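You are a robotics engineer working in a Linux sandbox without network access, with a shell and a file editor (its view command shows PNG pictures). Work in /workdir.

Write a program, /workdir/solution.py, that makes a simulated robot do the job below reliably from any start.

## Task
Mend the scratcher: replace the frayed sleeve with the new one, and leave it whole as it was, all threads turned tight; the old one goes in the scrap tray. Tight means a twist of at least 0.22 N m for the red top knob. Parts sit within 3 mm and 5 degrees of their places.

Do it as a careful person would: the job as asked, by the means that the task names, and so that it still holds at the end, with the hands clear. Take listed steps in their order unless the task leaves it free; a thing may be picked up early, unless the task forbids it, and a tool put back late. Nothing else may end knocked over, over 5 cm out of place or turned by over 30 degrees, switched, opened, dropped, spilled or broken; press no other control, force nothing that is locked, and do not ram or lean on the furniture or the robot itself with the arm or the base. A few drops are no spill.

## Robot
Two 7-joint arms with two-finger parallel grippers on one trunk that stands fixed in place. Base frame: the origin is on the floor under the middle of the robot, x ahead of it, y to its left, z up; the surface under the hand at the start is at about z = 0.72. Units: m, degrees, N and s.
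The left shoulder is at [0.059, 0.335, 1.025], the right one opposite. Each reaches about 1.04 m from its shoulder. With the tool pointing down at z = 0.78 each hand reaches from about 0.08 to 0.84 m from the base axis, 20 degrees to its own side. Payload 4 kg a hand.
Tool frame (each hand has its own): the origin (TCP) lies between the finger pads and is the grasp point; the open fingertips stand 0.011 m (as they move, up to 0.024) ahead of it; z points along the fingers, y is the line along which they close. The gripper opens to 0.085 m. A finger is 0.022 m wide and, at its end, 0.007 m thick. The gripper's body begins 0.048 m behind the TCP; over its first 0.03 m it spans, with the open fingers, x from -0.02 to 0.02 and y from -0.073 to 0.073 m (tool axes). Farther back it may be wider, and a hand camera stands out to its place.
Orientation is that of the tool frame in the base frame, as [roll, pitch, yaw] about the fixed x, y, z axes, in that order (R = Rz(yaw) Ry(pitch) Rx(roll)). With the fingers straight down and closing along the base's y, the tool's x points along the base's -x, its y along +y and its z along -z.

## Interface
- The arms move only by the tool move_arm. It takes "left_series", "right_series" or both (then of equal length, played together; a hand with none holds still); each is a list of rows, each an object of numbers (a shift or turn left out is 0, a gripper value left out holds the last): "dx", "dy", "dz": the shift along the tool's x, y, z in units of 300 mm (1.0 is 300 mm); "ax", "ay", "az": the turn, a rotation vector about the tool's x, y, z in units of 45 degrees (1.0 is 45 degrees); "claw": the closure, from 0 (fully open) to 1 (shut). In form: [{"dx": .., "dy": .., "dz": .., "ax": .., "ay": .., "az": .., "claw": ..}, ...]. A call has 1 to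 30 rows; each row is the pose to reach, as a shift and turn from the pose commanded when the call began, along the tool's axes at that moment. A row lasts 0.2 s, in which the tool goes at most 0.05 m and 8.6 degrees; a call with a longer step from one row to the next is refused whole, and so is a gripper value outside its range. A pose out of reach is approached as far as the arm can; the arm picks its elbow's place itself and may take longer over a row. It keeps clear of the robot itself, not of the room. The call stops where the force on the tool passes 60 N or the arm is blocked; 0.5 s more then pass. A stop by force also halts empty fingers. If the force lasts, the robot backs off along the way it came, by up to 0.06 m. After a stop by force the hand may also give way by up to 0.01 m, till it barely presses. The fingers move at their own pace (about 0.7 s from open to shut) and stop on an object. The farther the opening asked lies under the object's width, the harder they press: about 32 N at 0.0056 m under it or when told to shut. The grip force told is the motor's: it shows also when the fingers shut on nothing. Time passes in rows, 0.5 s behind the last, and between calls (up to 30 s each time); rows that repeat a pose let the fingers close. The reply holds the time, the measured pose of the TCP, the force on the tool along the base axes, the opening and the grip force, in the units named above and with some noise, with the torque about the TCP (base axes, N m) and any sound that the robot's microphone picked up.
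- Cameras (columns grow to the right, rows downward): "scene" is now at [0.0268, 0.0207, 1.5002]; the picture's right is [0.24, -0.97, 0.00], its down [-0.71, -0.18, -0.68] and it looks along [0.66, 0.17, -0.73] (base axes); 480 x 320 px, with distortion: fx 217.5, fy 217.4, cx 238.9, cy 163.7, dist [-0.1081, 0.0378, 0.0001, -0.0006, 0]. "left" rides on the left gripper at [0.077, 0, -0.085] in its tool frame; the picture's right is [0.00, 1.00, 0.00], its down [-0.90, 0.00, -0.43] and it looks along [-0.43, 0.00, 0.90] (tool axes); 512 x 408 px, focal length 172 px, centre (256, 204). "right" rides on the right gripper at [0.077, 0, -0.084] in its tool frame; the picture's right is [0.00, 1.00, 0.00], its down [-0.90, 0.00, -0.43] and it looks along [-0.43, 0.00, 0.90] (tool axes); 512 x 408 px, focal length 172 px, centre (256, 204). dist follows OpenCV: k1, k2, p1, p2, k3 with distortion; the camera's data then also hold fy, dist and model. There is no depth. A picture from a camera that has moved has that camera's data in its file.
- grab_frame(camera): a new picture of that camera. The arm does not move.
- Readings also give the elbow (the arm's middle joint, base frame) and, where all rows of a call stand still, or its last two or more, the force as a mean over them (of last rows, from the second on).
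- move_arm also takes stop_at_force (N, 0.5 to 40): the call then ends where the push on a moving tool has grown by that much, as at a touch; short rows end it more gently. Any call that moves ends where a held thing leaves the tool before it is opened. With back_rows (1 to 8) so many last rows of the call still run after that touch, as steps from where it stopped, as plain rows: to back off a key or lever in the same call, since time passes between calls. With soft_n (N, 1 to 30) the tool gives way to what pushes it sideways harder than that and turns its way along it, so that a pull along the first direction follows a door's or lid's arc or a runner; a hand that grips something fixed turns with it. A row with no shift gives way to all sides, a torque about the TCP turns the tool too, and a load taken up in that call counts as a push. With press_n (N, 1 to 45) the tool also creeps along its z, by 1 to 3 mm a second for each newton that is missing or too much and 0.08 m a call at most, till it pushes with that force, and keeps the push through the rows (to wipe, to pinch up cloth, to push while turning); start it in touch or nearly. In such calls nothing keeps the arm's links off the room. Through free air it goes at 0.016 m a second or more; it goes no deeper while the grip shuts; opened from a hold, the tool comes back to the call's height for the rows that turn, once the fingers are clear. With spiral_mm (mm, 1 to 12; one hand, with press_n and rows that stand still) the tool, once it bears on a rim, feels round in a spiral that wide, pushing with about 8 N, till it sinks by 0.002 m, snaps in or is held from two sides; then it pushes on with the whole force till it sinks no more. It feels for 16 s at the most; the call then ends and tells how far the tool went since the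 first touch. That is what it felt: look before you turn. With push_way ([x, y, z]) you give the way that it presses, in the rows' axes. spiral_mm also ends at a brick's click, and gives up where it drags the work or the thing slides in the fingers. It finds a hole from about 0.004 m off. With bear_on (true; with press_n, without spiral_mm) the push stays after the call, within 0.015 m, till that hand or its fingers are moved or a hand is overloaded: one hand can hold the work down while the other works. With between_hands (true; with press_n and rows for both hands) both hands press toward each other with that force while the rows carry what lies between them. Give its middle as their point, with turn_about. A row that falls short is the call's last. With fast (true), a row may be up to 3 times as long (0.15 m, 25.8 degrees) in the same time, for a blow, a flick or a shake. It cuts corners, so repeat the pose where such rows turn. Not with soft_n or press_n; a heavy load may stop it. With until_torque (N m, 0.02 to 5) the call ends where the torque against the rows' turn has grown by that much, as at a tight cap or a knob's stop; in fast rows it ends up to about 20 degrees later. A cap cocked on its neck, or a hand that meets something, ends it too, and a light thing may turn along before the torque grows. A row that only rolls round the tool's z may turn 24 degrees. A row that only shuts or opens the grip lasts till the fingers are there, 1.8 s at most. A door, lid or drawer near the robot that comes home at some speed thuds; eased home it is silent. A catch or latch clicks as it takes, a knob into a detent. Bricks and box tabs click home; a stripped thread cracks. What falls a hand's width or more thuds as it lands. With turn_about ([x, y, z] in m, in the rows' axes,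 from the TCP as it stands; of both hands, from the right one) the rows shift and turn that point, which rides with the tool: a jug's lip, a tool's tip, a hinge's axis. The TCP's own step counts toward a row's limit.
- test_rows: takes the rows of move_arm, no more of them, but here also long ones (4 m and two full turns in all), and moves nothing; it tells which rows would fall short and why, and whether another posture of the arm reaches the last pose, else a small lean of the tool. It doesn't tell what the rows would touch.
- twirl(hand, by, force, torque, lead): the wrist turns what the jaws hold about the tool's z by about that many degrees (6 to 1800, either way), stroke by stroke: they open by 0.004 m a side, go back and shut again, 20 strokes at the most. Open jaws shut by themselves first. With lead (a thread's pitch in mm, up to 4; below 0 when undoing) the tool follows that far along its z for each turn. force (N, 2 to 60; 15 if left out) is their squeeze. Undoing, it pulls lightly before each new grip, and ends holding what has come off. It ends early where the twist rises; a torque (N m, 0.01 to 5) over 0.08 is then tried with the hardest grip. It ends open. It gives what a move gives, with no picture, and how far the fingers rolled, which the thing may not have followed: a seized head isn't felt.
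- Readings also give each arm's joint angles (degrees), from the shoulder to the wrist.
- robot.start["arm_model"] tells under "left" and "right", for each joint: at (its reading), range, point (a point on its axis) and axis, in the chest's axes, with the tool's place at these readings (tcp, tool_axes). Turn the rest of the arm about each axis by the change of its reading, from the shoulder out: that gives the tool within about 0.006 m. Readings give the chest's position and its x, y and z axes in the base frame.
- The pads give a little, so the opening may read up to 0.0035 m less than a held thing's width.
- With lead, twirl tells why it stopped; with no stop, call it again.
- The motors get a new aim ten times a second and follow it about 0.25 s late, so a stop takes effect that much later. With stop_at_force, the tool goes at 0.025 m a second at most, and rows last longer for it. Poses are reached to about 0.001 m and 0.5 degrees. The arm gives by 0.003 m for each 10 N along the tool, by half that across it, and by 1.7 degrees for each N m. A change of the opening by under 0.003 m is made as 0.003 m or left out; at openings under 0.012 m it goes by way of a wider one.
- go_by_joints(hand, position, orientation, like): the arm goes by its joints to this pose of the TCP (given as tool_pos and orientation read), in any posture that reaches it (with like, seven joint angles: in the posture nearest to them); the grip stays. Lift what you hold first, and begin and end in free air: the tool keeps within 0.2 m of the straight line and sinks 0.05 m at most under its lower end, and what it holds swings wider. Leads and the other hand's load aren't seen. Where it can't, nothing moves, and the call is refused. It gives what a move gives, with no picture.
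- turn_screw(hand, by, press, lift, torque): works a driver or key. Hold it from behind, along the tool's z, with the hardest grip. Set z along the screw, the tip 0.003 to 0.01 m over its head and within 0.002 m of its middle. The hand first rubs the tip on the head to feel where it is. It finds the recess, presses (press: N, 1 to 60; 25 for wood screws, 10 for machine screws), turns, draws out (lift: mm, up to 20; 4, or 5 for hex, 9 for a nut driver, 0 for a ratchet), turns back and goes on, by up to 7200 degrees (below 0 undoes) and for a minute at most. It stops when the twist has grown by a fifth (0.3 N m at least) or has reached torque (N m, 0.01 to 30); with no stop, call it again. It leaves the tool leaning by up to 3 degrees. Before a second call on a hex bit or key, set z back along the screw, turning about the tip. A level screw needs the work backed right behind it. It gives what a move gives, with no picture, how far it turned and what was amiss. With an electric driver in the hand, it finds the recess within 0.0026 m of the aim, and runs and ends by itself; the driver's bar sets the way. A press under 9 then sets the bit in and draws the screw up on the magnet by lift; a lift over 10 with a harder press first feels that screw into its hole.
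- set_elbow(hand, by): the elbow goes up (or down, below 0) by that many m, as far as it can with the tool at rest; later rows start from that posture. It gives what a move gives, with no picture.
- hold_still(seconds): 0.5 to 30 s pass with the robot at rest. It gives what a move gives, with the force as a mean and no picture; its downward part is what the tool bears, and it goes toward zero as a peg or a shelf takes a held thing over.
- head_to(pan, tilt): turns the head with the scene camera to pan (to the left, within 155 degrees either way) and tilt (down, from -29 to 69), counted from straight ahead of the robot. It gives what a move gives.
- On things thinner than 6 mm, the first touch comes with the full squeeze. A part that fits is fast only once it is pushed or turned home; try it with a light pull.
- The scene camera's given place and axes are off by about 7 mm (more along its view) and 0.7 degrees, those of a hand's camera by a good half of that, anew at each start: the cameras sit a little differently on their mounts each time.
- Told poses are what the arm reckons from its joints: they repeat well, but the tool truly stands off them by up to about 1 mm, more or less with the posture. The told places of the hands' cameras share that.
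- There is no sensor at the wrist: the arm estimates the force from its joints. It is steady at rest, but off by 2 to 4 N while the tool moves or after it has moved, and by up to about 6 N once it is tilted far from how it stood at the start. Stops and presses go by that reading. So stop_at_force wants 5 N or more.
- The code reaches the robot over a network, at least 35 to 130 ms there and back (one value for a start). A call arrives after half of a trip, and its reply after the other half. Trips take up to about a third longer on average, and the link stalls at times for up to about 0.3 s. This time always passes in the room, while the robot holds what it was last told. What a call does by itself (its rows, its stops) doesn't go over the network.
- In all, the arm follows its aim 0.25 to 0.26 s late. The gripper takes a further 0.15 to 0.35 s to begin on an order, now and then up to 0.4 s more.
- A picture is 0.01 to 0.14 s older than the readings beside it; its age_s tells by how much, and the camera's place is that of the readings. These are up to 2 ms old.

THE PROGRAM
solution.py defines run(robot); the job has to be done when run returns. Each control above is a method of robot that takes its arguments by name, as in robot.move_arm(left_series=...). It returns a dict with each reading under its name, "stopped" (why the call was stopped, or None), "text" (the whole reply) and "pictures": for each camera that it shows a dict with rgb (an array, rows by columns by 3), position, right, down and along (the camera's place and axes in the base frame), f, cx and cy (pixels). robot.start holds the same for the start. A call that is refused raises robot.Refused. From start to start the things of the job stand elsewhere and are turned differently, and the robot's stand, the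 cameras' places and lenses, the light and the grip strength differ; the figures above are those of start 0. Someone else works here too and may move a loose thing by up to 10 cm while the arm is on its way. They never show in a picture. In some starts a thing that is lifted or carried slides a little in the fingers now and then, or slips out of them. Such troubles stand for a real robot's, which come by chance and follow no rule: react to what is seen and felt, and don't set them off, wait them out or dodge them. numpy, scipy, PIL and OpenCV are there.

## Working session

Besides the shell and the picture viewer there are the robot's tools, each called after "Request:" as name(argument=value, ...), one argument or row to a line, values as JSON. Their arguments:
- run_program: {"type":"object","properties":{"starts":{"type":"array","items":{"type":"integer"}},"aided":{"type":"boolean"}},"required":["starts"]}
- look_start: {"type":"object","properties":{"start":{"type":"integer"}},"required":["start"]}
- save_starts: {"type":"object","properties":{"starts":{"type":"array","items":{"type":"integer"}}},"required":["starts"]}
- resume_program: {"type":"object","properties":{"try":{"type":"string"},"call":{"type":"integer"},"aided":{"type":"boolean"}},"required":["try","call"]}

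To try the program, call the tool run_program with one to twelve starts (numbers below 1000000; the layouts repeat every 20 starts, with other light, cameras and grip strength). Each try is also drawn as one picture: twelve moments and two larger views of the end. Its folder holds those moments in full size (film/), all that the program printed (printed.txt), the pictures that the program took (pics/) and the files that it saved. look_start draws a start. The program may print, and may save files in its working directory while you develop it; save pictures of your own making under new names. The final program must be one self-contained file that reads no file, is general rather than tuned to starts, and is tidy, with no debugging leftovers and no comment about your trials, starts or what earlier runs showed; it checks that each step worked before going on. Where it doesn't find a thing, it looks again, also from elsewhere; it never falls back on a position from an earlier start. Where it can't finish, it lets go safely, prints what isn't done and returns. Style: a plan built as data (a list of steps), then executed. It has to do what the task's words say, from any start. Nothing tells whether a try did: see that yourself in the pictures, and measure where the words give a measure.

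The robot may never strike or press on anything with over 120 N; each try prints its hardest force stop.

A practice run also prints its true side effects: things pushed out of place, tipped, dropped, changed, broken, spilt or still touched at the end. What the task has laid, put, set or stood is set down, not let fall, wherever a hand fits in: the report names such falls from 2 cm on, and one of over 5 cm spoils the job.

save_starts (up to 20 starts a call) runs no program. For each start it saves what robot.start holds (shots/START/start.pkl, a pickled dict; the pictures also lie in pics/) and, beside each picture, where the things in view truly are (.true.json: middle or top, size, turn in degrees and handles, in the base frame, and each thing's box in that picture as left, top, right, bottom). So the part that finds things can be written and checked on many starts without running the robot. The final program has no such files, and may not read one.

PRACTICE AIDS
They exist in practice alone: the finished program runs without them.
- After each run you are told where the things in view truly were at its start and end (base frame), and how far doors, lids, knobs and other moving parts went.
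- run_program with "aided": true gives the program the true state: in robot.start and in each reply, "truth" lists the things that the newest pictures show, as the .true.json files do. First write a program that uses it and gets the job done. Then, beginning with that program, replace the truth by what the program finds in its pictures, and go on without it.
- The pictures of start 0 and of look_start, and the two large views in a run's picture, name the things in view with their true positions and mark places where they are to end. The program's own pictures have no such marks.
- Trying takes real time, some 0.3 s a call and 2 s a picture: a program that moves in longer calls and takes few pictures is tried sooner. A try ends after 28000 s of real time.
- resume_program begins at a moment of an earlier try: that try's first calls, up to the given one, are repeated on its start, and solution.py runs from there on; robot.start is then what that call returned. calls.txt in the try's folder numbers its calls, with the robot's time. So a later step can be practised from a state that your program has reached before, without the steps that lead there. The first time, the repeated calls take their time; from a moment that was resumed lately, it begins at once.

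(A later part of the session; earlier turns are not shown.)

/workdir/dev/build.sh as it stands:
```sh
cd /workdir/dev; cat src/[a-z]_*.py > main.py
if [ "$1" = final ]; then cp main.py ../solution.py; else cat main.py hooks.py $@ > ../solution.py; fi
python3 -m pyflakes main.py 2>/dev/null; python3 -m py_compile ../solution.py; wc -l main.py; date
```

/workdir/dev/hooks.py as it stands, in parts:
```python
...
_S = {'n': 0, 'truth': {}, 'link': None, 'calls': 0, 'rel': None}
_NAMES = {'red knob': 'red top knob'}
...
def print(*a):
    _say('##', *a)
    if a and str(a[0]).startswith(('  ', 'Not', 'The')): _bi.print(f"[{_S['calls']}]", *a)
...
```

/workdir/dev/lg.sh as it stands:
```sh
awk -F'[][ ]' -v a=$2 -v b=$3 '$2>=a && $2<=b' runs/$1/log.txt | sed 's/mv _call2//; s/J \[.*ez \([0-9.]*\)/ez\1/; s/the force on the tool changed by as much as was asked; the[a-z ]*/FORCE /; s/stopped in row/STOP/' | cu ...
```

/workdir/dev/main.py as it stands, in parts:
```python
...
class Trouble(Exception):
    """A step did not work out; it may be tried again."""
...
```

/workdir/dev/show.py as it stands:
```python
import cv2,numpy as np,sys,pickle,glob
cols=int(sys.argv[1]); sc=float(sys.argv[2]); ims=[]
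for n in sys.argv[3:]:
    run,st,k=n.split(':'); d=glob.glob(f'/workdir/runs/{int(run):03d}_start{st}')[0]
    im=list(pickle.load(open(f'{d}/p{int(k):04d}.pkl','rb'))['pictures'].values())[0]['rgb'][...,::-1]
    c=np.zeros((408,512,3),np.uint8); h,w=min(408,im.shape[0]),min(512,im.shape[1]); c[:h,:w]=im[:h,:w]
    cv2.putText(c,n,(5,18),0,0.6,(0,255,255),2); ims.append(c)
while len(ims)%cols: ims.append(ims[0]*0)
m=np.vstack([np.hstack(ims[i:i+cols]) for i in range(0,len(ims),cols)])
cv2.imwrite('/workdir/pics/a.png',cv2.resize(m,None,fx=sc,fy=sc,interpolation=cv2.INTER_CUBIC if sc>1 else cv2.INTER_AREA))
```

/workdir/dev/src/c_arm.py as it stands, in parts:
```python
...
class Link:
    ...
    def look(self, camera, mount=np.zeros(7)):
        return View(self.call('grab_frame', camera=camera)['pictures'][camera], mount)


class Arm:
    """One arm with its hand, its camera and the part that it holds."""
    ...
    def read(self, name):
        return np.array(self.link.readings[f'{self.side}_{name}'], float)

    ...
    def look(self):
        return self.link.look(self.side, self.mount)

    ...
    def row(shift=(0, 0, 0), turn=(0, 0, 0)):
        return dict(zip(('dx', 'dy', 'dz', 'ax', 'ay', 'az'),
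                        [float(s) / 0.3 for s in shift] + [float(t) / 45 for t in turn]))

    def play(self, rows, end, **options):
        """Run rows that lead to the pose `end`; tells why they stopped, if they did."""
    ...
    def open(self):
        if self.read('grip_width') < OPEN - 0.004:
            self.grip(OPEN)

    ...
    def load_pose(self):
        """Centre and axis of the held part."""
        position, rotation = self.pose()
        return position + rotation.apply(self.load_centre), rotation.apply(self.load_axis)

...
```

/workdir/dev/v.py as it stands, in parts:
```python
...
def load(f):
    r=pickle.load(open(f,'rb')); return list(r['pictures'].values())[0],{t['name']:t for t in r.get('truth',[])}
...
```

```bash
cd /workdir && cat > /tmp/a.py <<'E'
import pickle,glob
for d in sorted(glob.glob('runs/02[13]_*')):
    fs=sorted(glob.glob(d+'/p0*.pkl')); out=[]
    for f in fs:
        r=pickle.load(open(f,'rb')); T={t['name']:t for t in r['truth']}
        if 'red top knob' in T and 'scratcher base' in T:
            k=T['red top knob']; rel=(k['yaw']-T['scratcher base']['yaw']+180)%360-180
            if 'seat_knob' in r['who'] and 'track_load' in r['who'] and 'bring_over_post' not in r['who']: out.append(('set',rel,k['centre'][2]))
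            if 'screw_on' in r['who'] and 'track' in r['who'] and 'reach_round' not in r['who'] and 'set_down' not in r['who'] and 'right_up' not in r['who']: out.append(('end',rel,k['centre'][2]))
    L=open(d+'/log.txt').read().split('screw the knob on tight')
    n=[l.split()[5] for l in (L[1].split('\n') if len(L)>1 else []) if ' mv revolve' in l]
    print(d,out,' '.join(n))
E
python3 /tmp/a.py
```

```text
runs/021_start1 [('set', 53.0, 0.939), ('end', 2.0, 0.932)] 3 12 14 14 14 14 14 14 14 14 14 14 14 14 6 5 9
runs/021_start12 [('set', 111.0, 0.939), ('end', 86.0, 0.932)] 2 12 14 14 14 14 14 14 14 14 14 14 14 14 5 5 10
runs/021_start19 [('set', -29.0, 0.939), ('end', -49.0, 0.932)] 3 17 19 19 19 19 19 19 19 19 19 19 19 19 19 19 19 19 19 19 19 19 19 19 19 19 19 19 19 19 12 12 18 19 18 19
runs/021_start4 [('set', 57.0, 0.939), ('end', 36.0, 0.932)] 3 12 14 14 14 14 14 14 14 14 14 14 14 14 6 5 9
runs/021_start5 [('set', 83.0, 0.939), ('end', 58.0, 0.932)] 3 11 14 14 14 14 14 14 14 14 14 14 14 14 6 6 9
runs/021_start6 [] 
runs/021_start7 [('set', 99.0, 0.944), ('set', 99.0, 0.939), ('end', 67.0, 0.932)] 5 9 14 14 14 14 14 14 14 14 14 14 14 14 8 8 5
runs/021_start8 [('set', 48.0, 0.939), ('end', 20.0, 0.932)] 3 12 14 14 14 14 14 14 14 14 14 14 14 14 5 5 9
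runs/023_start10 [('set', 103.0, 0.944), ('set', 103.0, 0.939), ('end', 85.0, 0.932)] 5 10 14 14 14 14 14 14 14 14 14 14 14 14 8 7 3
runs/023_start11 [('set', 57.0, 0.939), ('end', 36.0, 0.932)] 3 11 14 14 14 14 14 14 14 14 14 14 14 14 6 6 7
runs/023_start13 [] 
runs/023_start14 [('set', 112.0, 0.939), ('end', 96.0, 0.932)] 5 9 14 14 14 14 14 14 14 14 14 14 14 14 8 8 4
runs/023_start15 [('set', 42.0, 0.939), ('end', 19.0, 0.932)] 8 12 19 19 19 19 19 19 19 19 19 19 19 19 19 19 19 19 19 19 19 19 19 19 19 19 19 19 19 19 13 12
runs/023_start16 [('set', 39.0, 0.939), ('end', 21.0, 0.932)] 3 12 14 14 14 14 14 14 14 14 14 14 14 14 5 5 7 7 6
runs/023_start17 [('set', 51.0, 0.939), ('end', 33.0, 0.932)] 3 12 14 14 14 14 14 14 14 14 14 14 14 14 5 5 8
runs/023_start18 [('set', 49.0, 0.944), ('set', 49.0, 0.939), ('end', 30.0, 0.932)] 3 11 14 14 14 14 14 14 14 14 14 14 14 14 6 6 7
runs/023_start6 [('set', 60.0, 0.939), ('end', 42.0, 0.932)] 3 12 14 14 14 14 14 14 14 14 14 14 14 14 6 5 8
runs/023_start9 [('set', 106.0, 0.943), ('set', 105.0, 0.939), ('end', 88.0, 0.932)] 5 10 14 14 14 14 14 14 14 14 14 14 14 14 8 7 3
```

```bash
cd /workdir && grep -c right_up runs/02[13]_*/log.txt | tr '\n' ' '; grep -h -B1 "slipped out" runs/0{19,21,22,23}_*/log.txt | grep " mv " | sed 's/F \[.*stopped in row/ROW/; s/(left hand.*now the//; s/(right hand.*now the//' | cut -c1-200; sh dev/lg.sh 023_start11 135 175 170 | grep -v "mv grip"
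```

```text
runs/021_start1/log.txt:0 runs/021_start12/log.txt:0 runs/021_start19/log.txt:0 runs/021_start4/log.txt:0 runs/021_start5/log.txt:5 runs/021_start6/log.txt:5 runs/021_start7/log.txt:0 runs/021_start8/log.txt:0 runs/023_start10/log.txt:0 runs/023_start11/log.txt:4 runs/023_start13/log.txt:0 runs/023_start14/log.txt:2 runs/023_start15/log.txt:0 runs/023_start16/log.txt:0 runs/023_start17/log.txt:0 runs/023_start18/log.txt:0 runs/023_start6/log.txt:0 runs/023_start9/log.txt:0 [174 384s]  mv carry r 21 [0.6261, -0.4036, 0.7879] ROW 5   load err (-4.1 53.5 47.4) tilt 0 est 0.1
[150 330s]  mv lift_off_post r 12 [0.3606, -0.1357, 0.8866] ROW 5   load err (1.2 0.3 46.6) tilt 0 est 0.2
[274 564s]  mv carry r 17 [0.538, -0.0907, 0.8978] ROW 7   load err (28.0 -24.7 154.3) tilt 0 est 0.2
[158 372s]  mv lift_off_post l 20 [0.6814, -0.0589, 0.9057] ROW 12   load err (-0.9 2.2 109.3) tilt 0 est 0.2
[78 199s]  mv carry r 20 [0.6514, -0.169, 0.9285] ROW 6  heard: thud  load err (-13.2 2.7 164.4) tilt 0 est 0.1
[94 237s]  mv carry r 30 [0.6455, -0.0297, 0.8217] ROW 7   load err (-39.5 57.3 47.1) tilt 0 est 0.2
[98 222s]  mv carry r 8 [0.502, -0.3183, 0.822] ROW 5   load err (39.2 30.4 47.4) tilt 0 est 0.2
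[129 292s]  mv carry r 18 [0.6199, -0.1711, 0.8219] ROW 18 (right hand): the held thing left the tool; the commanded pose is now th  load err (3.6 -4.2 46.9) tilt 0 est 0.2
[152 357s]  mv lift_off_post l 20 [0.5211, 0.0725, 0.8593] ROW 7    load err (-2.1 -0.5 63.4) tilt 0 est 0.3
[139 322s]  mv carry l 24 [0.578, 0.2787, 0.8507] ROW 21   load err (89.7 108.1 88.3) tilt 90 est 0.3
[153 357s]  mv carry l 22 [0.5027, 0.2365, 0.8108] ROW 5    load err (20.3 2.0 54.8) tilt 90 est 78.4
[208 466s]  mv carry r 20 [0.5297, -0.1949, 0.848] ROW 7   load err (5.0 16.2 73.7) tilt 0 est 0.2
[248 477s]  mv carry r 15 [0.4596, -0.2312, 0.8613] ROW 5   load err (187.6 -30.0 109.3) tilt 84 est 0.2
[214 459s]  mv carry l 18 [0.462, -0.1484, 0.9401] ROW 7    load err (58.9 103.7 175.8) tilt 92 est 0.3
[135 306s]  see find_standing frayed sleeve (-0.9 0.7 0.1) 0.25 lean 0/0 h 0
[135 306s]  see plate hand (-3.2 2.6) 
[135 306s]  see find_standing frayed sleeve (-1.0 0.8 0.1) 0.23 lean 0/0 h 0
[137 317s]  mv lift_off_post l 20 [0.5679, -0.0008, 0.9902] F [0.7, -1.0, -0.8] Tz -0.09 w 0.0556 35.5 ez1.36   load err (-0.2 0.8 0.4) tilt 0 est 0.2
[138 317s]  see load frayed sleeve True change (-0.4 -1.1 0.4) err (-0.6 -0.3 0.8) lean 0.2 true 0
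[139 322s]  mv carry l 24 [0.578, 0.2787, 0.8507] F [-0.2, -1.4, -0.5] Tz 0.06 w 0.0473 0.0 ez1.29 STOP 21 (left hand): the held thing left the tool; the commanded pose i
[139 322s] ##   the frayed sleeve slipped out of the left hand
[141 329s]  mv recover l 13 [0.578, 0.2784, 0.974] F [1.0, -1.4, 0.3] Tz -0.07 w 0.0853 0.1 ez1.37  
[142 329s]  see plate head (0.7 18.6) 
[143 332s]  mv travel l 8 [0.5198, 0.3759, 0.9944] F [1.5, -0.8, -1.7] Tz 0.01 w 0.0853 0.0 ez1.42  
[144 332s]  see find_standing frayed sleeve (-60.2 -51.4 11.0) 0.29 lean 0/90 h 0
[144 332s]  see find_lying frayed sleeve (-2.5 -0.5 -0.0) 0.49 lean 90/90 h 6
[144 332s]  see find_standing frayed sleeve NONE
[144 332s]  see find_lying frayed sleeve NONE
[145 336s]  mv travel l 8 [0.461, 0.2962, 0.8598] F [0.5, -1.4, -1.4] Tz -0.02 w 0.0853 0.1 ez1.4  
[146 336s]  see find_standing frayed sleeve NONE
[146 336s]  see find_lying frayed sleeve (-0.2 1.6 -0.4) 0.52 lean 90/90 h 6
[148 342s]  mv travel l 22 [0.4937, 0.2377, 0.9743] F [0.4, -0.7, -0.9] Tz -0.14 w 0.0853 0.2 ez1.34  
[149 350s]  mv right_up l 18 [0.493, 0.2377, 0.8031] F [-0.8, 2.0, -0.8] Tz 0.2 w 0.0853 0.0 ez1.28  
[150 350s]  see find_lying frayed sleeve (-1.9 0.4 -0.5) 0.35 lean 90/90 h 6
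[151 353s]  mv right_up l 5 [0.4919, 0.2369, 0.7532] F [0.1, -0.1, -1.7] Tz -0.05 w 0.0853 0.1 ez1.25  
[152 355s]  spot frayed sleeve left [0.58 0.23 0.76] 0.0s
[153 357s]  mv carry l 22 [0.5027, 0.2365, 0.8108] F [-1.1, 1.0, -1.7] Tz 0.09 w 0.0468 0.1 ez1.32 STOP 5 (left hand): the held thing left the tool; the commanded pose is
[153 357s] ##   the frayed sleeve slipped out of the left hand
[155 365s]  mv recover l 17 [0.5028, 0.2365, 0.9744] F [-0.9, 0.6, -1.6] Tz 0.1 w 0.0848 0.0 ez1.38  
[156 365s]  see plate head (-0.8 17.0) 
[157 369s]  mv travel l 16 [0.4583, 0.3461, 0.994] F [0.9, -1.4, -2.3] Tz -0.01 w 0.0848 0.0 ez1.43  
[158 369s]  see find_standing frayed sleeve (-62.2 -56.8 11.0) 0.37 lean 0/90 h 0
[158 369s]  see find_lying frayed sleeve (-2.3 0.1 0.0) 0.51 lean 90/90 h 6
[158 369s]  see find_standing frayed sleeve NONE
[158 369s]  see find_lying frayed sleeve NONE
[159 373s]  mv travel l 7 [0.4519, 0.2966, 0.8591] F [0.8, 0.9, -1.5] Tz 0.04 w 0.0848 0.0 ez1.4  
[160 373s]  see find_standing frayed sleeve NONE
[160 373s]  see find_lying frayed sleeve (-2.2 0.6 0.2) 0.48 lean 90/90 h 6
[162 379s]  mv travel l 22 [0.4817, 0.2371, 0.9738] F [-0.6, -0.3, -1.0] Tz 0.12 w 0.0848 0.1 ez1.35  
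[163 386s]  mv right_up l 17 [0.4813, 0.2368, 0.8037] F [-0.4, 0.2, 0.7] Tz -0.05 w 0.0848 0.0 ez1.29  
[164 386s]  see find_lying frayed sleeve (-1.8 0.0 -0.3) 0.35 lean 89/90 h 7
[165 390s]  mv right_up l 6 [0.4818, 0.2367, 0.7535] F [0.5, 0.0, -0.2] Tz 0.19 w 0.0848 0.0 ez1.26  
[166 392s]  spot frayed sleeve left [0.58 0.23 0.76] 0.0s
[167 397s]  mv carry l 22 [0.5775, 0.2349, 0.8208] F [0.5, -2.6, 0.1] Tz 0.02 w 0.0543 35.5 ez1.07   load err (0.1 0.8 -1.0) tilt 179 est 0.3
[168 397s]  see load frayed sleeve True change (0.4 -1.2 0.5) err (0.5 -0.4 -0.5) lean 0.3 true 179
[169 398s]  mv carry l 1 [0.5775, 0.236, 0.8173] F [1.2, 0.0, -1.1] Tz -0.26 w 0.0543 35.6 ez1.07   load err (0.5 -0.3 -1.0) tilt 179 est 0.2
[170 401s]  mv lower l 15 [0.577, 0.2365, 0.7698] F [0.2, -0.7, 1.6] Tz 0.01 w 0.0543 35.3 ez1.02 STOP 12 (left hand): FORCE (0.0 -0.8 -0.5) tilt 179 est 0.3
[172 404s]  mv let_go l 4 [0.5464, 0.2967, 0.7851] F [0.8, -0.8, -0.7] Tz -0.07 w 0.0853 0.1 ez1.03  
[173 404s]  see find_standing frayed sleeve (-0.5 0.4 -0.0) 0.73 lean 0/180 h 0
[174 406s]  mv travel l 9 [0.523, 0.344, 0.9747] F [0.3, -1.5, 0.6] Tz 0.02 w 0.0853 0.2 ez1.16  
[175 406s]  see find_standing frayed sleeve (-2.1 0.1 -0.0) 0.68 lean 0/180 h 0
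```

```bash
cd /workdir && cat > dev/exp_drop.py <<'E'

_move = Arm.move
_D = {'rng': None, 'done': set(), 'step': None}
def _move2(self, *poses, **o):
    names = [f.name for f in _tb.extract_stack()]
    if _D['rng'] is None: _D['rng'] = np.random.default_rng(int(self.link.robot.start['left_tool_pos'][0] * 1e5) + 7)
    rng = _D['rng']
    if self.load and names[-2] == 'carry' and len(poses) > 4 and 'recover' not in names and 'right_up' not in names:
        key = self.load.name, 'bring_over_post' in names
        if key not in _D['done']:
            _D['done'].add(key)
            if rng.random() < (0.25 if self.load.is_ball else 0.6):
                n = rng.integers(2, len(poses)); _move(self, *poses[:n], **o)
                part = self.load; part.place, part.centre, self.load = 'unknown', self.load_pose()[0], None
                v = rng.normal(size=3) * [0.012, 0.012, 0]; r = rng.normal(size=3) * 3
                p, R = self.aim; rows = [dict(self.row(R.inv().apply(v) * k, r * k), claw=0.0) for k in (0.3, 1, 2, 3)]
                self.play(rows, (p + 3 * v, R * Rotation.from_rotvec(3 * r, degrees=True)))
                self.look(); t = _S['truth'].get(_NAMES.get(part.name, part.name), {})
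                raise Trouble(f"DROP {part.name} z {part.centre[2]:.2f} -> {t.get('centre')} {t.get('tilt')}")
    return _move(self, *poses, **o)
Arm.move = _move2
E
sh dev/build.sh exp_drop.py
```

```text
1703 main.py
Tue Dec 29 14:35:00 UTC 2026
```

Request:
run_program(
  starts=[20,22,24,25,26,27,28,29,32,33],
  aided=true,
)

```text
start 20: the program ran to its end; ended at 394 s after 180 calls; force stops 0; side effects: claw worn was dropped, not set down; picture: runs/025_start20/film.png
truly, at the start (base frame, m): scratcher base middle [0.654, 0.107, 0.822], turned -96.0 degrees; new sleeve middle [0.711, -0.093, 0.759], turned 14.0 degrees; wooden collar middle [0.654, 0.107, 0.827], turned -96.0 degrees; blue sleeve middle [0.654, 0.107, 0.873], turned -96.0 degrees; red top knob middle [0.654, 0.107, 0.932], turned -96.0 degrees; frayed sleeve middle [0.654, 0.107, 0.781], turned -96.0 degrees; claw scrap top [0.64, 0.46, 0.724], turned -90.0 degrees
truly, at the end (base frame, m): scratcher base middle [0.655, 0.107, 0.822], turned -96.0 degrees; new sleeve middle [0.711, -0.093, 0.759], turned 14.0 degrees; wooden collar middle [0.479, 0.31, 0.727], turned -104.0 degrees; blue sleeve middle [0.479, 0.148, 0.759], turned -28.0 degrees; red top knob middle [0.598, 0.29, 0.74], turned -86.0 degrees; frayed sleeve middle [0.713, 0.331, 0.748], turned -64.0 degrees; claw scrap top [0.64, 0.46, 0.724], turned -90.0 degrees; scrap tray middle [0.64, 0.46, 0.737], turned -90.0 degrees
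[97]   DROP blue sleeve z 0.96 -> [0.601, 0.118, 0.781] 0
[106]   the left arm did not get there: stopped in row 6 (left hand): the force on the tool changed by as much as was asked; the commanded pose now lies on the row's line, as far along as the tool got
[112]   the left arm did not get there: stopped in row 6 (left hand): the force on the tool changed by as much as was asked; the commanded pose now lies on the row's line, as far along as the tool got
[161]   DROP frayed sleeve z 0.84 -> [0.713, 0.331, 0.748] 90
[170]   no hand gets at the frayed sleeve
[173]   no hand gets at the frayed sleeve
[175]   no hand gets at the frayed sleeve
[177]   no hand gets at the frayed sleeve
[180] Not done: put the frayed sleeve in the scrap tray; put on the new sleeve; put the collar back; put the blue sleeve back; screw the knob on tight; take the hands away.

start 22: the program ran to its end; ended at 623 s after 293 calls; force stops 0; side effects: none; picture: runs/025_start22/film.png
truly, at the start (base frame, m): scratcher base middle [0.594, -0.037, 0.822], turned -147.0 degrees; new sleeve middle [0.764, -0.548, 0.759], turned -162.0 degrees; wooden collar middle [0.594, -0.037, 0.827], turned -147.0 degrees; blue sleeve middle [0.594, -0.037, 0.873], turned -147.0 degrees; red top knob middle [0.594, -0.037, 0.932], turned -147.0 degrees; frayed sleeve middle [0.594, -0.037, 0.781], turned -147.0 degrees; claw scrap top [0.69, 0.31, 0.724], turned -90.0 degrees
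truly, at the end (base frame, m): 
[86]   DROP red knob z 0.78 -> [0.614, -0.206, 0.74] 0
[110]   DROP blue sleeve z 0.84 -> [0.62, -0.36, 0.748] 90
[142]   DROP wooden collar z 0.77 -> [0.594, -0.037, 0.827] 0
[186]   the new sleeve slipped out of the right hand
[234]   DROP wooden collar z 0.94 -> [0.594, -0.037, 0.827] 0
[245]   the right arm cannot get the wooden collar at [ 0.76 -0.19  0.73]
[245]   the right arm cannot get the wooden collar at [ 0.76 -0.19  0.73]
[245]   the right arm cannot get the wooden collar at [ 0.76 -0.19  0.73]
[245]   the right arm cannot get the wooden collar at [ 0.76 -0.19  0.73]
[259]   the right arm cannot get the wooden collar at [ 0.76 -0.19  0.73]
[259]   the right arm cannot get the wooden collar at [ 0.76 -0.19  0.73]
[259]   the right arm cannot get the wooden collar at [ 0.76 -0.19  0.73]
[259]   the right arm cannot get the wooden collar at [ 0.76 -0.19  0.73]
[273]   the right arm cannot get the wooden collar at [ 0.76 -0.19  0.73]
[273]   the right arm cannot get the wooden collar at [ 0.76 -0.19  0.73]
[273]   the right arm cannot get the wooden collar at [ 0.76 -0.19  0.73]
[273]   the right arm cannot get the wooden collar at [ 0.76 -0.19  0.73]
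[287]   the right arm cannot get the wooden collar at [ 0.76 -0.19  0.73]
[287]   the right arm cannot get the wooden collar at [ 0.76 -0.19  0.73]
[287]   the right arm cannot get the wooden collar at [ 0.76 -0.19  0.73]
[287]   the right arm cannot get the wooden collar at [ 0.76 -0.19  0.73]
[293] Not done: put the collar back; put the blue sleeve back; screw the knob on tight; take the hands away.

start 24: the program ran to its end; ended at 322 s after 147 calls; force stops 0; side effects: none; picture: runs/025_start24/film.png
truly, at the start (base frame, m): scratcher base middle [0.535, -0.084, 0.822], turned -69.0 degrees; new sleeve middle [0.682, -0.448, 0.759], turned -54.0 degrees; wooden collar middle [0.535, -0.084, 0.827], turned -69.0 degrees; blue sleeve middle [0.535, -0.084, 0.873], turned -69.0 degrees; red top knob middle [0.535, -0.084, 0.932], turned -69.0 degrees; frayed sleeve middle [0.535, -0.084, 0.781], turned -69.0 degrees; claw scrap top [0.64, 0.36, 0.724], turned -90.0 degrees
truly, at the end (base frame, m): scratcher base middle [0.535, -0.084, 0.822], turned -69.0 degrees; new sleeve middle [0.6, -0.445, 0.759], turned -54.0 degrees; wooden collar middle [0.434, -0.172, 0.74], turned -69.0 degrees; blue sleeve middle [0.481, -0.33, 0.759], turned 87.0 degrees; red top knob middle [0.601, -0.269, 0.74], turned -87.0 degrees; frayed sleeve middle [0.535, -0.084, 0.781], turned -69.0 degrees; claw scrap top [0.64, 0.36, 0.724], turned -90.0 degrees; scrap tray middle [0.64, 0.36, 0.737], turned -90.0 degrees
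[102]   DROP blue sleeve z 0.90 -> [0.523, -0.15, 0.781] 0
[135]   DROP wooden collar z 0.80 -> [0.434, -0.172, 0.74] 31
[141]   no hand gets at the wooden collar
[143]   no hand gets at the wooden collar
[144]   no hand gets at the wooden collar
[145]   no hand gets at the wooden collar
[147] Not done: take off the collar; put the frayed sleeve in the scrap tray; put on the new sleeve; put the collar back; put the blue sleeve back; screw the knob on tight; take the hands away.

start 25: the program ran to its end; ended at 786 s after 406 calls; force stops 0; side effects: none; picture: runs/025_start25/film.png
truly, at the start (base frame, m): scratcher base middle [0.647, -0.076, 0.822], turned -145.0 degrees; new sleeve middle [0.52, -0.327, 0.759], turned 1.0 degrees; wooden collar middle [0.647, -0.076, 0.827], turned -145.0 degrees; blue sleeve middle [0.647, -0.076, 0.873], turned -145.0 degrees; red top knob middle [0.647, -0.076, 0.932], turned -145.0 degrees; frayed sleeve middle [0.647, -0.076, 0.781], turned -145.0 degrees; claw scrap top [0.69, 0.41, 0.724], turned -90.0 degrees
truly, at the end (base frame, m): scratcher base middle [0.647, -0.076, 0.822], turned -145.0 degrees; new sleeve middle [0.647, -0.076, 0.781], turned 3.0 degrees; wooden collar middle [0.646, -0.077, 0.827], turned 16.0 degrees; blue sleeve middle [0.647, -0.076, 0.873], turned -144.0 degrees; red top knob middle [0.647, -0.076, 0.932], turned -36.0 degrees; frayed sleeve middle [0.677, 0.406, 0.763], turned -108.0 degrees; scrap tray middle [0.69, 0.41, 0.737], turned -90.0 degrees
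[117]   DROP wooden collar z 0.80 -> [0.53, -0.098, 0.805] 0
[161]   the new sleeve slipped out of the right hand
[182]   the new sleeve slipped out of the right hand
[229]   DROP wooden collar z 0.94 -> [0.55, -0.1, 0.749] 180
[284]   the blue sleeve slipped out of the right hand
[406] The scratcher is mended.

start 26: the program ran to its end; ended at 463 s after 210 calls; force stops 0; side effects: none; picture: runs/025_start26/film.png
truly, at the start (base frame, m): scratcher base middle [0.555, -0.112, 0.822], turned -101.0 degrees; new sleeve middle [0.757, 0.016, 0.759], turned 32.0 degrees; wooden collar middle [0.555, -0.112, 0.827], turned -101.0 degrees; blue sleeve middle [0.555, -0.112, 0.873], turned -101.0 degrees; red top knob middle [0.555, -0.112, 0.932], turned -101.0 degrees; frayed sleeve middle [0.555, -0.112, 0.781], turned -101.0 degrees; claw scrap top [0.69, 0.41, 0.724], turned -90.0 degrees
truly, at the end (base frame, m): scratcher base middle [0.555, -0.112, 0.822], turned -101.0 degrees; new sleeve middle [0.757, 0.016, 0.759], turned 32.0 degrees; wooden collar middle [0.702, -0.23, 0.727], turned -93.0 degrees; blue sleeve middle [0.564, 0.14, 0.759], turned -43.0 degrees; red top knob middle [0.6, -0.33, 0.74], turned -129.0 degrees; frayed sleeve middle [0.555, -0.112, 0.781], turned -101.0 degrees; claw scrap top [0.69, 0.41, 0.724], turned -90.0 degrees; scrap tray middle [0.69, 0.41, 0.737], turned -90.0 degrees
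[91]   DROP red knob z 0.95 -> [0.546, -0.168, 0.763] 5
[125]   the blue sleeve slipped out of the right hand
[149]   DROP wooden collar z 0.80 -> [0.702, -0.231, 0.727] 0
[160]   the right arm cannot get the wooden collar at [ 0.74 -0.29  0.73]
[160]   the right arm cannot get the wooden collar at [ 0.74 -0.29  0.73]
[160]   the right arm cannot get the wooden collar at [ 0.74 -0.29  0.73]
[160]   the right arm cannot get the wooden collar at [ 0.74 -0.29  0.73]
[174]   the right arm cannot get the wooden collar at [ 0.74 -0.29  0.73]
[174]   the right arm cannot get the wooden collar at [ 0.74 -0.29  0.73]
[174]   the right arm cannot get the wooden collar at [ 0.74 -0.29  0.73]
[174]   the right arm cannot get the wooden collar at [ 0.74 -0.29  0.73]
[188]   the right arm cannot get the wooden collar at [ 0.74 -0.29  0.73]
[188]   the right arm cannot get the wooden collar at [ 0.74 -0.29  0.73]
[188]   the right arm cannot get the wooden collar at [ 0.74 -0.29  0.73]
[188]   the right arm cannot get the wooden collar at [ 0.74 -0.29  0.73]
[204]   the right arm cannot get the wooden collar at [ 0.74 -0.29  0.73]
[204]   the right arm cannot get the wooden collar at [ 0.74 -0.29  0.73]
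[204]   the right arm cannot get the wooden collar at [ 0.74 -0.29  0.73]
[204]   the right arm cannot get the wooden collar at [ 0.74 -0.29  0.73]
[210] Not done: take off the collar; put the frayed sleeve in the scrap tray; put on the new sleeve; put the collar back; put the blue sleeve back; screw the knob on tight; take the hands away.

start 27: the program ran to its end; ended at 832 s after 399 calls; force stops 0; side effects: none; picture: runs/025_start27/film.png
truly, at the start (base frame, m): scratcher base middle [0.482, 0.044, 0.822], turned -50.0 degrees; new sleeve middle [0.718, -0.237, 0.759], turned 133.0 degrees; wooden collar middle [0.482, 0.044, 0.827], turned -50.0 degrees; blue sleeve middle [0.482, 0.044, 0.873], turned -50.0 degrees; red top knob middle [0.482, 0.044, 0.932], turned -50.0 degrees; frayed sleeve middle [0.482, 0.044, 0.781], turned -50.0 degrees; claw scrap top [0.59, 0.41, 0.724], turned -90.0 degrees
truly, at the end (base frame, m): scratcher base middle [0.484, 0.045, 0.822], turned -52.0 degrees; new sleeve middle [0.484, 0.044, 0.781], turned 172.0 degrees; wooden collar middle [0.484, 0.044, 0.827], turned -58.0 degrees; blue sleeve middle [0.484, 0.045, 0.873], turned -36.0 degrees; red top knob middle [0.484, 0.045, 0.932], turned 31.0 degrees; frayed sleeve middle [0.567, 0.4, 0.763], turned -10.0 degrees; claw scrap top [0.59, 0.41, 0.724], turned -90.0 degrees; scrap tray middle [0.59, 0.41, 0.737], turned -90.0 degrees
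[87]   DROP red knob z 0.90 -> [0.532, 0.13, 0.762] 0
[123]   DROP blue sleeve z 0.97 -> [0.49, 0.147, 0.77] 90
[225]   DROP wooden collar z 0.77 -> [0.544, -0.18, 0.727] 0
[271]   DROP blue sleeve z 0.98 -> [0.38, 0.215, 0.748] 90
[399] The scratcher is mended.

start 28: the program ran to its end; ended at 687 s after 339 calls; force stops 0; side effects: none; picture: runs/025_start28/film.png
truly, at the start (base frame, m): scratcher base middle [0.487, -0.046, 0.822], turned -134.0 degrees; new sleeve middle [0.44, -0.286, 0.759], turned -7.0 degrees; wooden collar middle [0.487, -0.046, 0.827], turned -134.0 degrees; blue sleeve middle [0.487, -0.046, 0.873], turned -134.0 degrees; red top knob middle [0.487, -0.046, 0.932], turned -134.0 degrees; frayed sleeve middle [0.487, -0.046, 0.781], turned -134.0 degrees; claw scrap top [0.54, 0.36, 0.724], turned -90.0 degrees
truly, at the end (base frame, m): scratcher base middle [0.486, -0.044, 0.822], turned -136.0 degrees; new sleeve middle [0.486, -0.045, 0.781], turned -13.0 degrees; wooden collar middle [0.486, -0.044, 0.827], turned -126.0 degrees; blue sleeve middle [0.486, -0.044, 0.873], turned -171.0 degrees; red top knob middle [0.486, -0.044, 0.932], turned -108.0 degrees; frayed sleeve middle [0.528, 0.354, 0.763], turned -105.0 degrees; scrap tray middle [0.54, 0.36, 0.737], turned -90.0 degrees; leaflet middle [0.747, 0.346, 0.853], turned -84.0 degrees
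[122]   DROP wooden collar z 0.77 -> [0.556, -0.318, 0.727] 0
[196]   DROP wooden collar z 0.80 -> [0.551, -0.248, 0.727] 0
[339] The scratcher is mended.

start 29: the program ran to its end; ended at 979 s after 526 calls; force stops 0; side effects: claw knob on the floor; picture: runs/025_start29/film.png
truly, at the start (base frame, m): scratcher base middle [0.596, 0.137, 0.822], turned -55.0 degrees; new sleeve middle [0.628, -0.206, 0.759], turned 15.0 degrees; wooden collar middle [0.596, 0.137, 0.827], turned -55.0 degrees; blue sleeve middle [0.596, 0.137, 0.873], turned -55.0 degrees; red top knob middle [0.596, 0.137, 0.932], turned -55.0 degrees; frayed sleeve middle [0.596, 0.137, 0.781], turned -55.0 degrees; claw scrap top [0.64, 0.41, 0.724], turned -90.0 degrees
truly, at the end (base frame, m): scratcher base middle [0.596, 0.136, 0.822], turned -54.0 degrees; new sleeve middle [0.596, 0.135, 0.781], turned 36.0 degrees; wooden collar middle [0.596, 0.136, 0.827], turned -113.0 degrees; blue sleeve middle [0.596, 0.137, 0.873], turned -54.0 degrees; red top knob middle [-0.144, 0.323, 0.02], turned -92.0 degrees; frayed sleeve middle [0.619, 0.404, 0.763], turned 112.0 degrees; claw scrap top [0.64, 0.415, 0.724], turned -90.0 degrees; scrap tray middle [0.64, 0.415, 0.737], turned -90.0 degrees
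[114]   the wooden collar slipped out of the left hand
[133]   DROP wooden collar z 0.80 -> [0.427, 0.209, 0.727] 0
[166]   DROP frayed sleeve z 0.84 -> [0.734, 0.202, 0.748] 90
[302]   DROP red knob z 0.93 -> [0.016, 0.298, 0.072] 159
[359]   the red knob is nowhere to be seen
[414]   the red knob is nowhere to be seen
[469]   the red knob is nowhere to be seen
[524]   the red knob is nowhere to be seen
[526] Not done: screw the knob on tight; take the hands away.

start 32: the program ran to its end; ended at 258 s after 117 calls; force stops 0; side effects: none; picture: runs/025_start32/film.png
truly, at the start (base frame, m): scratcher base middle [0.355, -0.129, 0.822], turned -88.0 degrees; new sleeve middle [0.457, -0.381, 0.759], turned 128.0 degrees; wooden collar middle [0.355, -0.129, 0.827], turned -88.0 degrees; blue sleeve middle [0.355, -0.129, 0.873], turned -88.0 degrees; red top knob middle [0.355, -0.129, 0.932], turned -88.0 degrees; frayed sleeve middle [0.355, -0.129, 0.781], turned -88.0 degrees; claw scrap top [0.49, 0.31, 0.724], turned -90.0 degrees
truly, at the end (base frame, m): scratcher base middle [0.355, -0.13, 0.822], turned -87.0 degrees; new sleeve middle [0.457, -0.381, 0.759], turned 128.0 degrees; wooden collar middle [0.355, -0.13, 0.827], turned -87.0 degrees; blue sleeve middle [0.524, -0.115, 0.747], turned 37.0 degrees; red top knob middle [0.555, -0.075, 0.74], turned -158.0 degrees; frayed sleeve middle [0.355, -0.13, 0.781], turned -87.0 degrees; claw scrap top [0.49, 0.31, 0.724], turned -90.0 degrees; scrap tray middle [0.49, 0.31, 0.737], turned -90.0 degrees; leaflet middle [0.719, 0.232, 0.853], turned -78.0 degrees
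[105]   DROP blue sleeve z 0.97 -> [0.468, -0.155, 0.77] 96
[110]   no hand gets at the blue sleeve
[112]   no hand gets at the blue sleeve
[113]   no hand gets at the blue sleeve
[114]   no hand gets at the blue sleeve
[117] Not done: take off the blue sleeve; take off the collar; put the frayed sleeve in the scrap tray; put on the new sleeve; put the collar back; put the blue sleeve back; screw the knob on tight; take the hands away.

start 33: the program ran to its end; ended at 324 s after 151 calls; force stops 0; side effects: none; picture: runs/025_start33/film.png
truly, at the start (base frame, m): scratcher base middle [0.419, -0.061, 0.822], turned -87.0 degrees; new sleeve middle [0.459, -0.343, 0.759], turned -14.0 degrees; wooden collar middle [0.419, -0.061, 0.827], turned -87.0 degrees; blue sleeve middle [0.419, -0.061, 0.873], turned -87.0 degrees; red top knob middle [0.419, -0.061, 0.932], turned -87.0 degrees; frayed sleeve middle [0.419, -0.061, 0.781], turned -87.0 degrees; claw scrap top [0.49, 0.36, 0.724], turned -90.0 degrees; leaflet middle [0.702, 0.293, 0.853], turned -83.0 degrees
truly, at the end (base frame, m): scratcher base middle [0.42, -0.062, 0.822], turned -86.0 degrees; new sleeve middle [0.459, -0.343, 0.759], turned -14.0 degrees; wooden collar middle [0.497, -0.182, 0.741], turned -113.0 degrees; blue sleeve middle [0.586, -0.011, 0.759], turned -103.0 degrees; red top knob middle [0.56, -0.25, 0.74], turned -125.0 degrees; frayed sleeve middle [0.421, -0.062, 0.781], turned -94.0 degrees; claw scrap top [0.49, 0.36, 0.724], turned -90.0 degrees; scrap tray middle [0.49, 0.36, 0.737], turned -90.0 degrees; leaflet middle [0.702, 0.293, 0.853], turned -83.0 degrees
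[105]   DROP blue sleeve z 0.81 -> [0.586, -0.011, 0.759] 0
[121]   the wooden collar slipped out of the right hand
[140]   DROP wooden collar z 0.80 -> [0.497, -0.182, 0.741] 32
[146]   no hand gets at the wooden collar
[148]   no hand gets at the wooden collar
[149]   no hand gets at the wooden collar
[151] Not done: take off the collar; put the frayed sleeve in the scrap tray; put on the new sleeve; put the collar back; put the blue sleeve back; screw the knob on tight; take the hands away.
```

```bash
cd /workdir; for s in 20 24 32 33; do ls runs/025_start$s/p0*.pkl | tail -9 | xargs -n1 basename | tr '\n' ' '; echo; done; sh dev/lg.sh 025_start20 160 171 170;  sh dev/lg.sh 025_start24 135 141 170; sh dev/lg.sh 025_start32 105 111 170; sh dev/lg.sh 025_start33 140 146 170; sh dev/lg.sh 025_start20 97 122 190
```

```text
p0169.pkl p0170.pkl p0172.pkl p0173.pkl p0174.pkl p0175.pkl p0176.pkl p0177.pkl p0178.pkl 
p0132.pkl p0135.pkl p0137.pkl p0139.pkl p0141.pkl p0143.pkl p0144.pkl p0145.pkl p0146.pkl 
p0102.pkl p0105.pkl p0106.pkl p0108.pkl p0110.pkl p0112.pkl p0113.pkl p0114.pkl p0115.pkl 
p0134.pkl p0137.pkl p0140.pkl p0142.pkl p0144.pkl p0146.pkl p0148.pkl p0149.pkl p0150.pkl 
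[160 365s]  mv _move2 l 4 [0.5247, 0.2957, 0.8603] F [3.1, 2.8, -1.0] Tz -0.53 w 0.0851 0.0 ez1.11  
[161 365s] ##   DROP frayed sleeve z 0.84 -> [0.713, 0.331, 0.748] 90
[162 370s]  mv _move2 l 12 [0.525, 0.2955, 0.9741] F [0.3, 1.6, -1.4] Tz -0.12 w 0.0851 0.1 ez1.19  
[163 370s]  see plate head (-11.3 0.7) 
[164 373s]  mv _move2 l 8 [0.5705, 0.3897, 0.9935] F [0.1, -0.6, -0.1] Tz 0.06 w 0.0851 0.1 ez1.34  
[165 373s]  see find_standing frayed sleeve NONE
[165 373s]  see find_lying frayed sleeve NONE
[165 373s]  see find_standing frayed sleeve NONE
[165 373s]  see find_lying frayed sleeve NONE
[166 376s]  mv _move2 l 4 [0.5957, 0.4265, 0.9935] F [0.4, 1.5, -0.7] Tz -0.14 w 0.0851 0.1 ez1.34  
[167 376s]  see find_standing frayed sleeve (-206.4 -5.7 11.0) 0.22 lean 0/90 h 0
[167 376s]  see find_lying frayed sleeve (-2.0 -0.4 -0.1) 0.32 lean 90/90 h 26
[167 376s]  see find_standing frayed sleeve NONE
[167 376s]  see find_lying frayed sleeve NONE
[168 380s]  mv _move2 l 8 [0.6646, 0.3732, 0.8604] F [0.9, 0.1, 1.0] Tz 0.2 w 0.0851 0.0 ez1.27  
[169 380s]  see find_standing frayed sleeve NONE
[169 380s]  see find_lying frayed sleeve (-0.1 1.3 0.0) 0.43 lean 90/90 h 25
[170 380s] ##   no hand gets at the frayed sleeve
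[171 386s]  mv _move2 l 12 [0.6645, 0.3733, 0.974] F [1.2, 0.6, 0.2] Tz 0.06 w 0.0851 0.1 ez1.31  
[135 302s] ##   DROP wooden collar z 0.80 -> [0.434, -0.172, 0.74] 31
[136 309s]  mv _move2 r 16 [0.4133, -0.1832, 0.9742] F [-1.2, -1.8, 0.9] Tz -0.02 w 0.0852 0.0 ez1.41  
[137 309s]  see plate head (-14.9 5.8) 
[138 312s]  mv _move2 r 9 [0.428, -0.2776, 0.9943] F [-0.7, 0.7, 1.0] Tz -0.01 w 0.0852 0.0 ez1.43  
[139 312s]  see find_standing wooden collar (-3.4 0.3 -13.0) 0.57 lean 0/31 h 0
[139 312s]  see find_standing wooden collar NONE
[140 314s]  mv _move2 r 7 [0.4235, -0.2349, 0.8595] F [-1.1, 0.0, 1.0] Tz 0.06 w 0.0852 0.0 ez1.39  
[141 314s]  see find_standing wooden collar (-2.4 -0.1 -13.0) 0.47 lean 0/31 h 0
[141 314s]  see find_standing wooden collar NONE
[141 314s] ##   no hand gets at the wooden collar
[105 239s] ##   DROP blue sleeve z 0.97 -> [0.468, -0.155, 0.77] 96
[106 239s]  see plate head (-5.9 1.4) 
[107 241s]  mv _move2 r 9 [0.3927, -0.2681, 0.9947] F [-1.5, 2.3, -2.0] Tz 0.14 w 0.0851 0.1 ez1.43  
[108 241s]  see find_standing blue sleeve NONE
[108 241s]  see find_lying blue sleeve (-1.7 -3.2 1.1) 0.65 lean 90/90 h 126
[108 241s]  see find_standing blue sleeve NONE
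[108 241s]  see find_lying blue sleeve NONE
[109 245s]  mv _move2 r 9 [0.5101, -0.1811, 0.8594] F [0.0, 3.0, 0.2] Tz 0.06 w 0.0851 0.0 ez1.36  
[110 245s]  see find_standing blue sleeve NONE
[110 245s]  see find_lying blue sleeve (0.8 -1.5 0.8) 0.68 lean 90/90 h 126
[110 245s] ##   no hand gets at the blue sleeve
[111 252s]  mv _move2 r 12 [0.51, -0.1811, 0.9737] F [-0.7, 3.0, -1.9] Tz -0.1 w 0.0851 0.1 ez1.4  
[140 305s] ##   DROP wooden collar z 0.80 -> [0.497, -0.182, 0.741] 32
[141 312s]  mv _move2 r 16 [0.529, -0.1313, 0.9745] F [-0.5, 0.3, -0.7] Tz -0.13 w 0.0849 0.1 ez1.38  
[142 312s]  see plate head (5.1 -6.8) 
[143 314s]  mv _move2 r 7 [0.4696, -0.3039, 0.9941] F [-0.1, 0.3, -0.5] Tz 0.05 w 0.0849 0.0 ez1.43  
[144 314s]  see find_standing wooden collar (-0.1 2.3 -14.0) 0.58 lean 0/32 h 0
[144 314s]  see find_standing wooden collar NONE
[145 316s]  mv _move2 r 7 [0.4855, -0.2425, 0.8591] F [1.6, 0.5, 0.6] Tz 0.18 w 0.0849 0.0 ez1.38  
[146 316s]  see find_standing wooden collar (0.5 0.2 -14.0) 0.46 lean 0/32 h 0
[146 316s]  see find_standing wooden collar NONE
[146 316s] ##   no hand gets at the wooden collar
[97 233s] ##   DROP blue sleeve z 0.96 -> [0.601, 0.118, 0.781] 0
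[98 233s]  see plate head (-8.9 1.0) 
[99 236s]  mv _move2 l 10 [0.5337, 0.2378, 0.9945] F [0.6, 0.9, -0.7] Tz 0.03 w 0.0851 0.0 ez1.33  
[100 236s]  see find_standing blue sleeve NONE
[100 236s]  see find_lying blue sleeve NONE
[100 236s]  see find_standing blue sleeve (0.8 0.5 -0.0) 0.80 lean 0/0 h 0
[100 236s]  see find_lying blue sleeve NONE
[101 238s]  mv _move2 l 7 [0.5786, 0.1773, 0.8602] F [0.2, 1.2, -0.1] Tz -0.1 w 0.0851 0.0 ez1.27  
[102 238s]  see find_standing blue sleeve NONE
[102 238s]  see find_lying blue sleeve NONE
[102 238s]  see find_standing blue sleeve (0.1 1.3 -0.2) 0.89 lean 0/0 h 0
[102 238s]  see find_lying blue sleeve NONE
[103 244s]  mv _move2 l 23 [0.6005, 0.119, 0.974] F [0.0, -1.8, 0.9] Tz 0.2 w 0.0851 0.0 ez1.26  
[104 250s]  mv _move2 l 12 [0.6011, 0.1196, 0.8574] F [0.6, 1.1, 0.6] Tz 0.19 w 0.0851 0.2 ez1.21  
[105 250s]  see find_standing blue sleeve (1.3 0.7 -0.4) 0.76 lean 0/0 h 0
[106 252s]  mv _move2 l 6 [0.6026, 0.1187, 0.8207] F [0.6, 0.2, 3.3] Tz 0.05 w 0.0851 0.1 ez1.19 STOP 6 (left hand): FORCE 
[106 252s] ##   the left arm did not get there: STOP 6 (left hand): FORCE 's line, as far along as the tool got
[107 259s]  mv _move2 l 16 [0.6044, 0.1184, 0.9731] F [1.1, 0.8, 1.4] Tz 0.12 w 0.0851 0.1 ez1.26  
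[108 259s]  see plate head (-9.5 -2.4) 
[109 260s]  mv _move2 l 1 [0.6039, 0.1186, 0.9744] F [0.2, -0.5, 0.7] Tz 0.03 w 0.0851 0.0 ez1.26  
[110 265s]  mv _move2 l 12 [0.6026, 0.1191, 0.8576] F [0.9, 0.3, 1.5] Tz 0.13 w 0.0851 0.1 ez1.21  
[111 265s]  see find_standing blue sleeve (1.0 0.6 -0.6) 0.71 lean 0/0 h 0
[112 268s]  mv _move2 l 6 [0.6031, 0.119, 0.8225] F [0.7, 0.2, 1.1] Tz 0.01 w 0.0851 0.1 ez1.19 STOP 6 (left hand): FORCE 
[112 268s] ##   the left arm did not get there: STOP 6 (left hand): FORCE 's line, as far along as the tool got
[113 274s]  mv _move2 l 16 [0.6037, 0.1179, 0.9737] F [0.9, -1.7, 0.2] Tz 0.04 w 0.0851 0.0 ez1.26  
[114 274s]  see plate head (-9.4 -1.1) 
[115 275s]  mv _move2 l 1 [0.6028, 0.1181, 0.9739] F [1.2, -0.7, 0.6] Tz 0.04 w 0.0851 0.1 ez1.26  
[116 281s]  mv _move2 l 12 [0.601, 0.1183, 0.8571] F [1.2, -1.5, 0.7] Tz 0.2 w 0.0851 0.0 ez1.21  
[117 281s]  see find_standing blue sleeve (1.2 0.7 -0.8) 0.73 lean 0/0 h 0
[118 283s]  mv _move2 l 6 [0.6008, 0.1185, 0.8078] F [-0.8, -0.3, 0.8] Tz -0.06 w 0.0851 0.1 ez1.19  
[119 285s]  mv grip l 1 [0.6011, 0.1182, 0.8076] F [-2.2, 0.1, 2.5] Tz 0.03 w 0.0559 43.3 ez1.19  
[119 285s]  spot blue sleeve left [0.48 0.15 0.76] 0.0s
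[120 291s]  mv _move2 l 28 [0.4804, 0.1485, 0.8342] F [0.2, -0.5, -1.0] Tz 0.16 w 0.0559 43.8 ez1.3   load err (0.2 1.5 -1.2) tilt 1 est 0.4
[121 291s]  see load blue sleeve True change (0.9 -0.1 -0.1) err (1.0 1.4 -1.3) lean 0.4 true 1
[122 293s]  mv _move2 l 1 [0.4798, 0.1488, 0.8339] F [0.4, -0.6, -1.0] Tz 0.09 w 0.0559 43.3 ez1.3   load err (0.4 1.7 -1.6) tilt 1 est 0.4
```

```bash
cd /workdir && python3 dev/show.py 4 0.9 25:20:169 25:20:170 25:24:141 25:24:143 25:32:110 25:32:112 25:33:146 25:20:105
```

```text
(no output)
```

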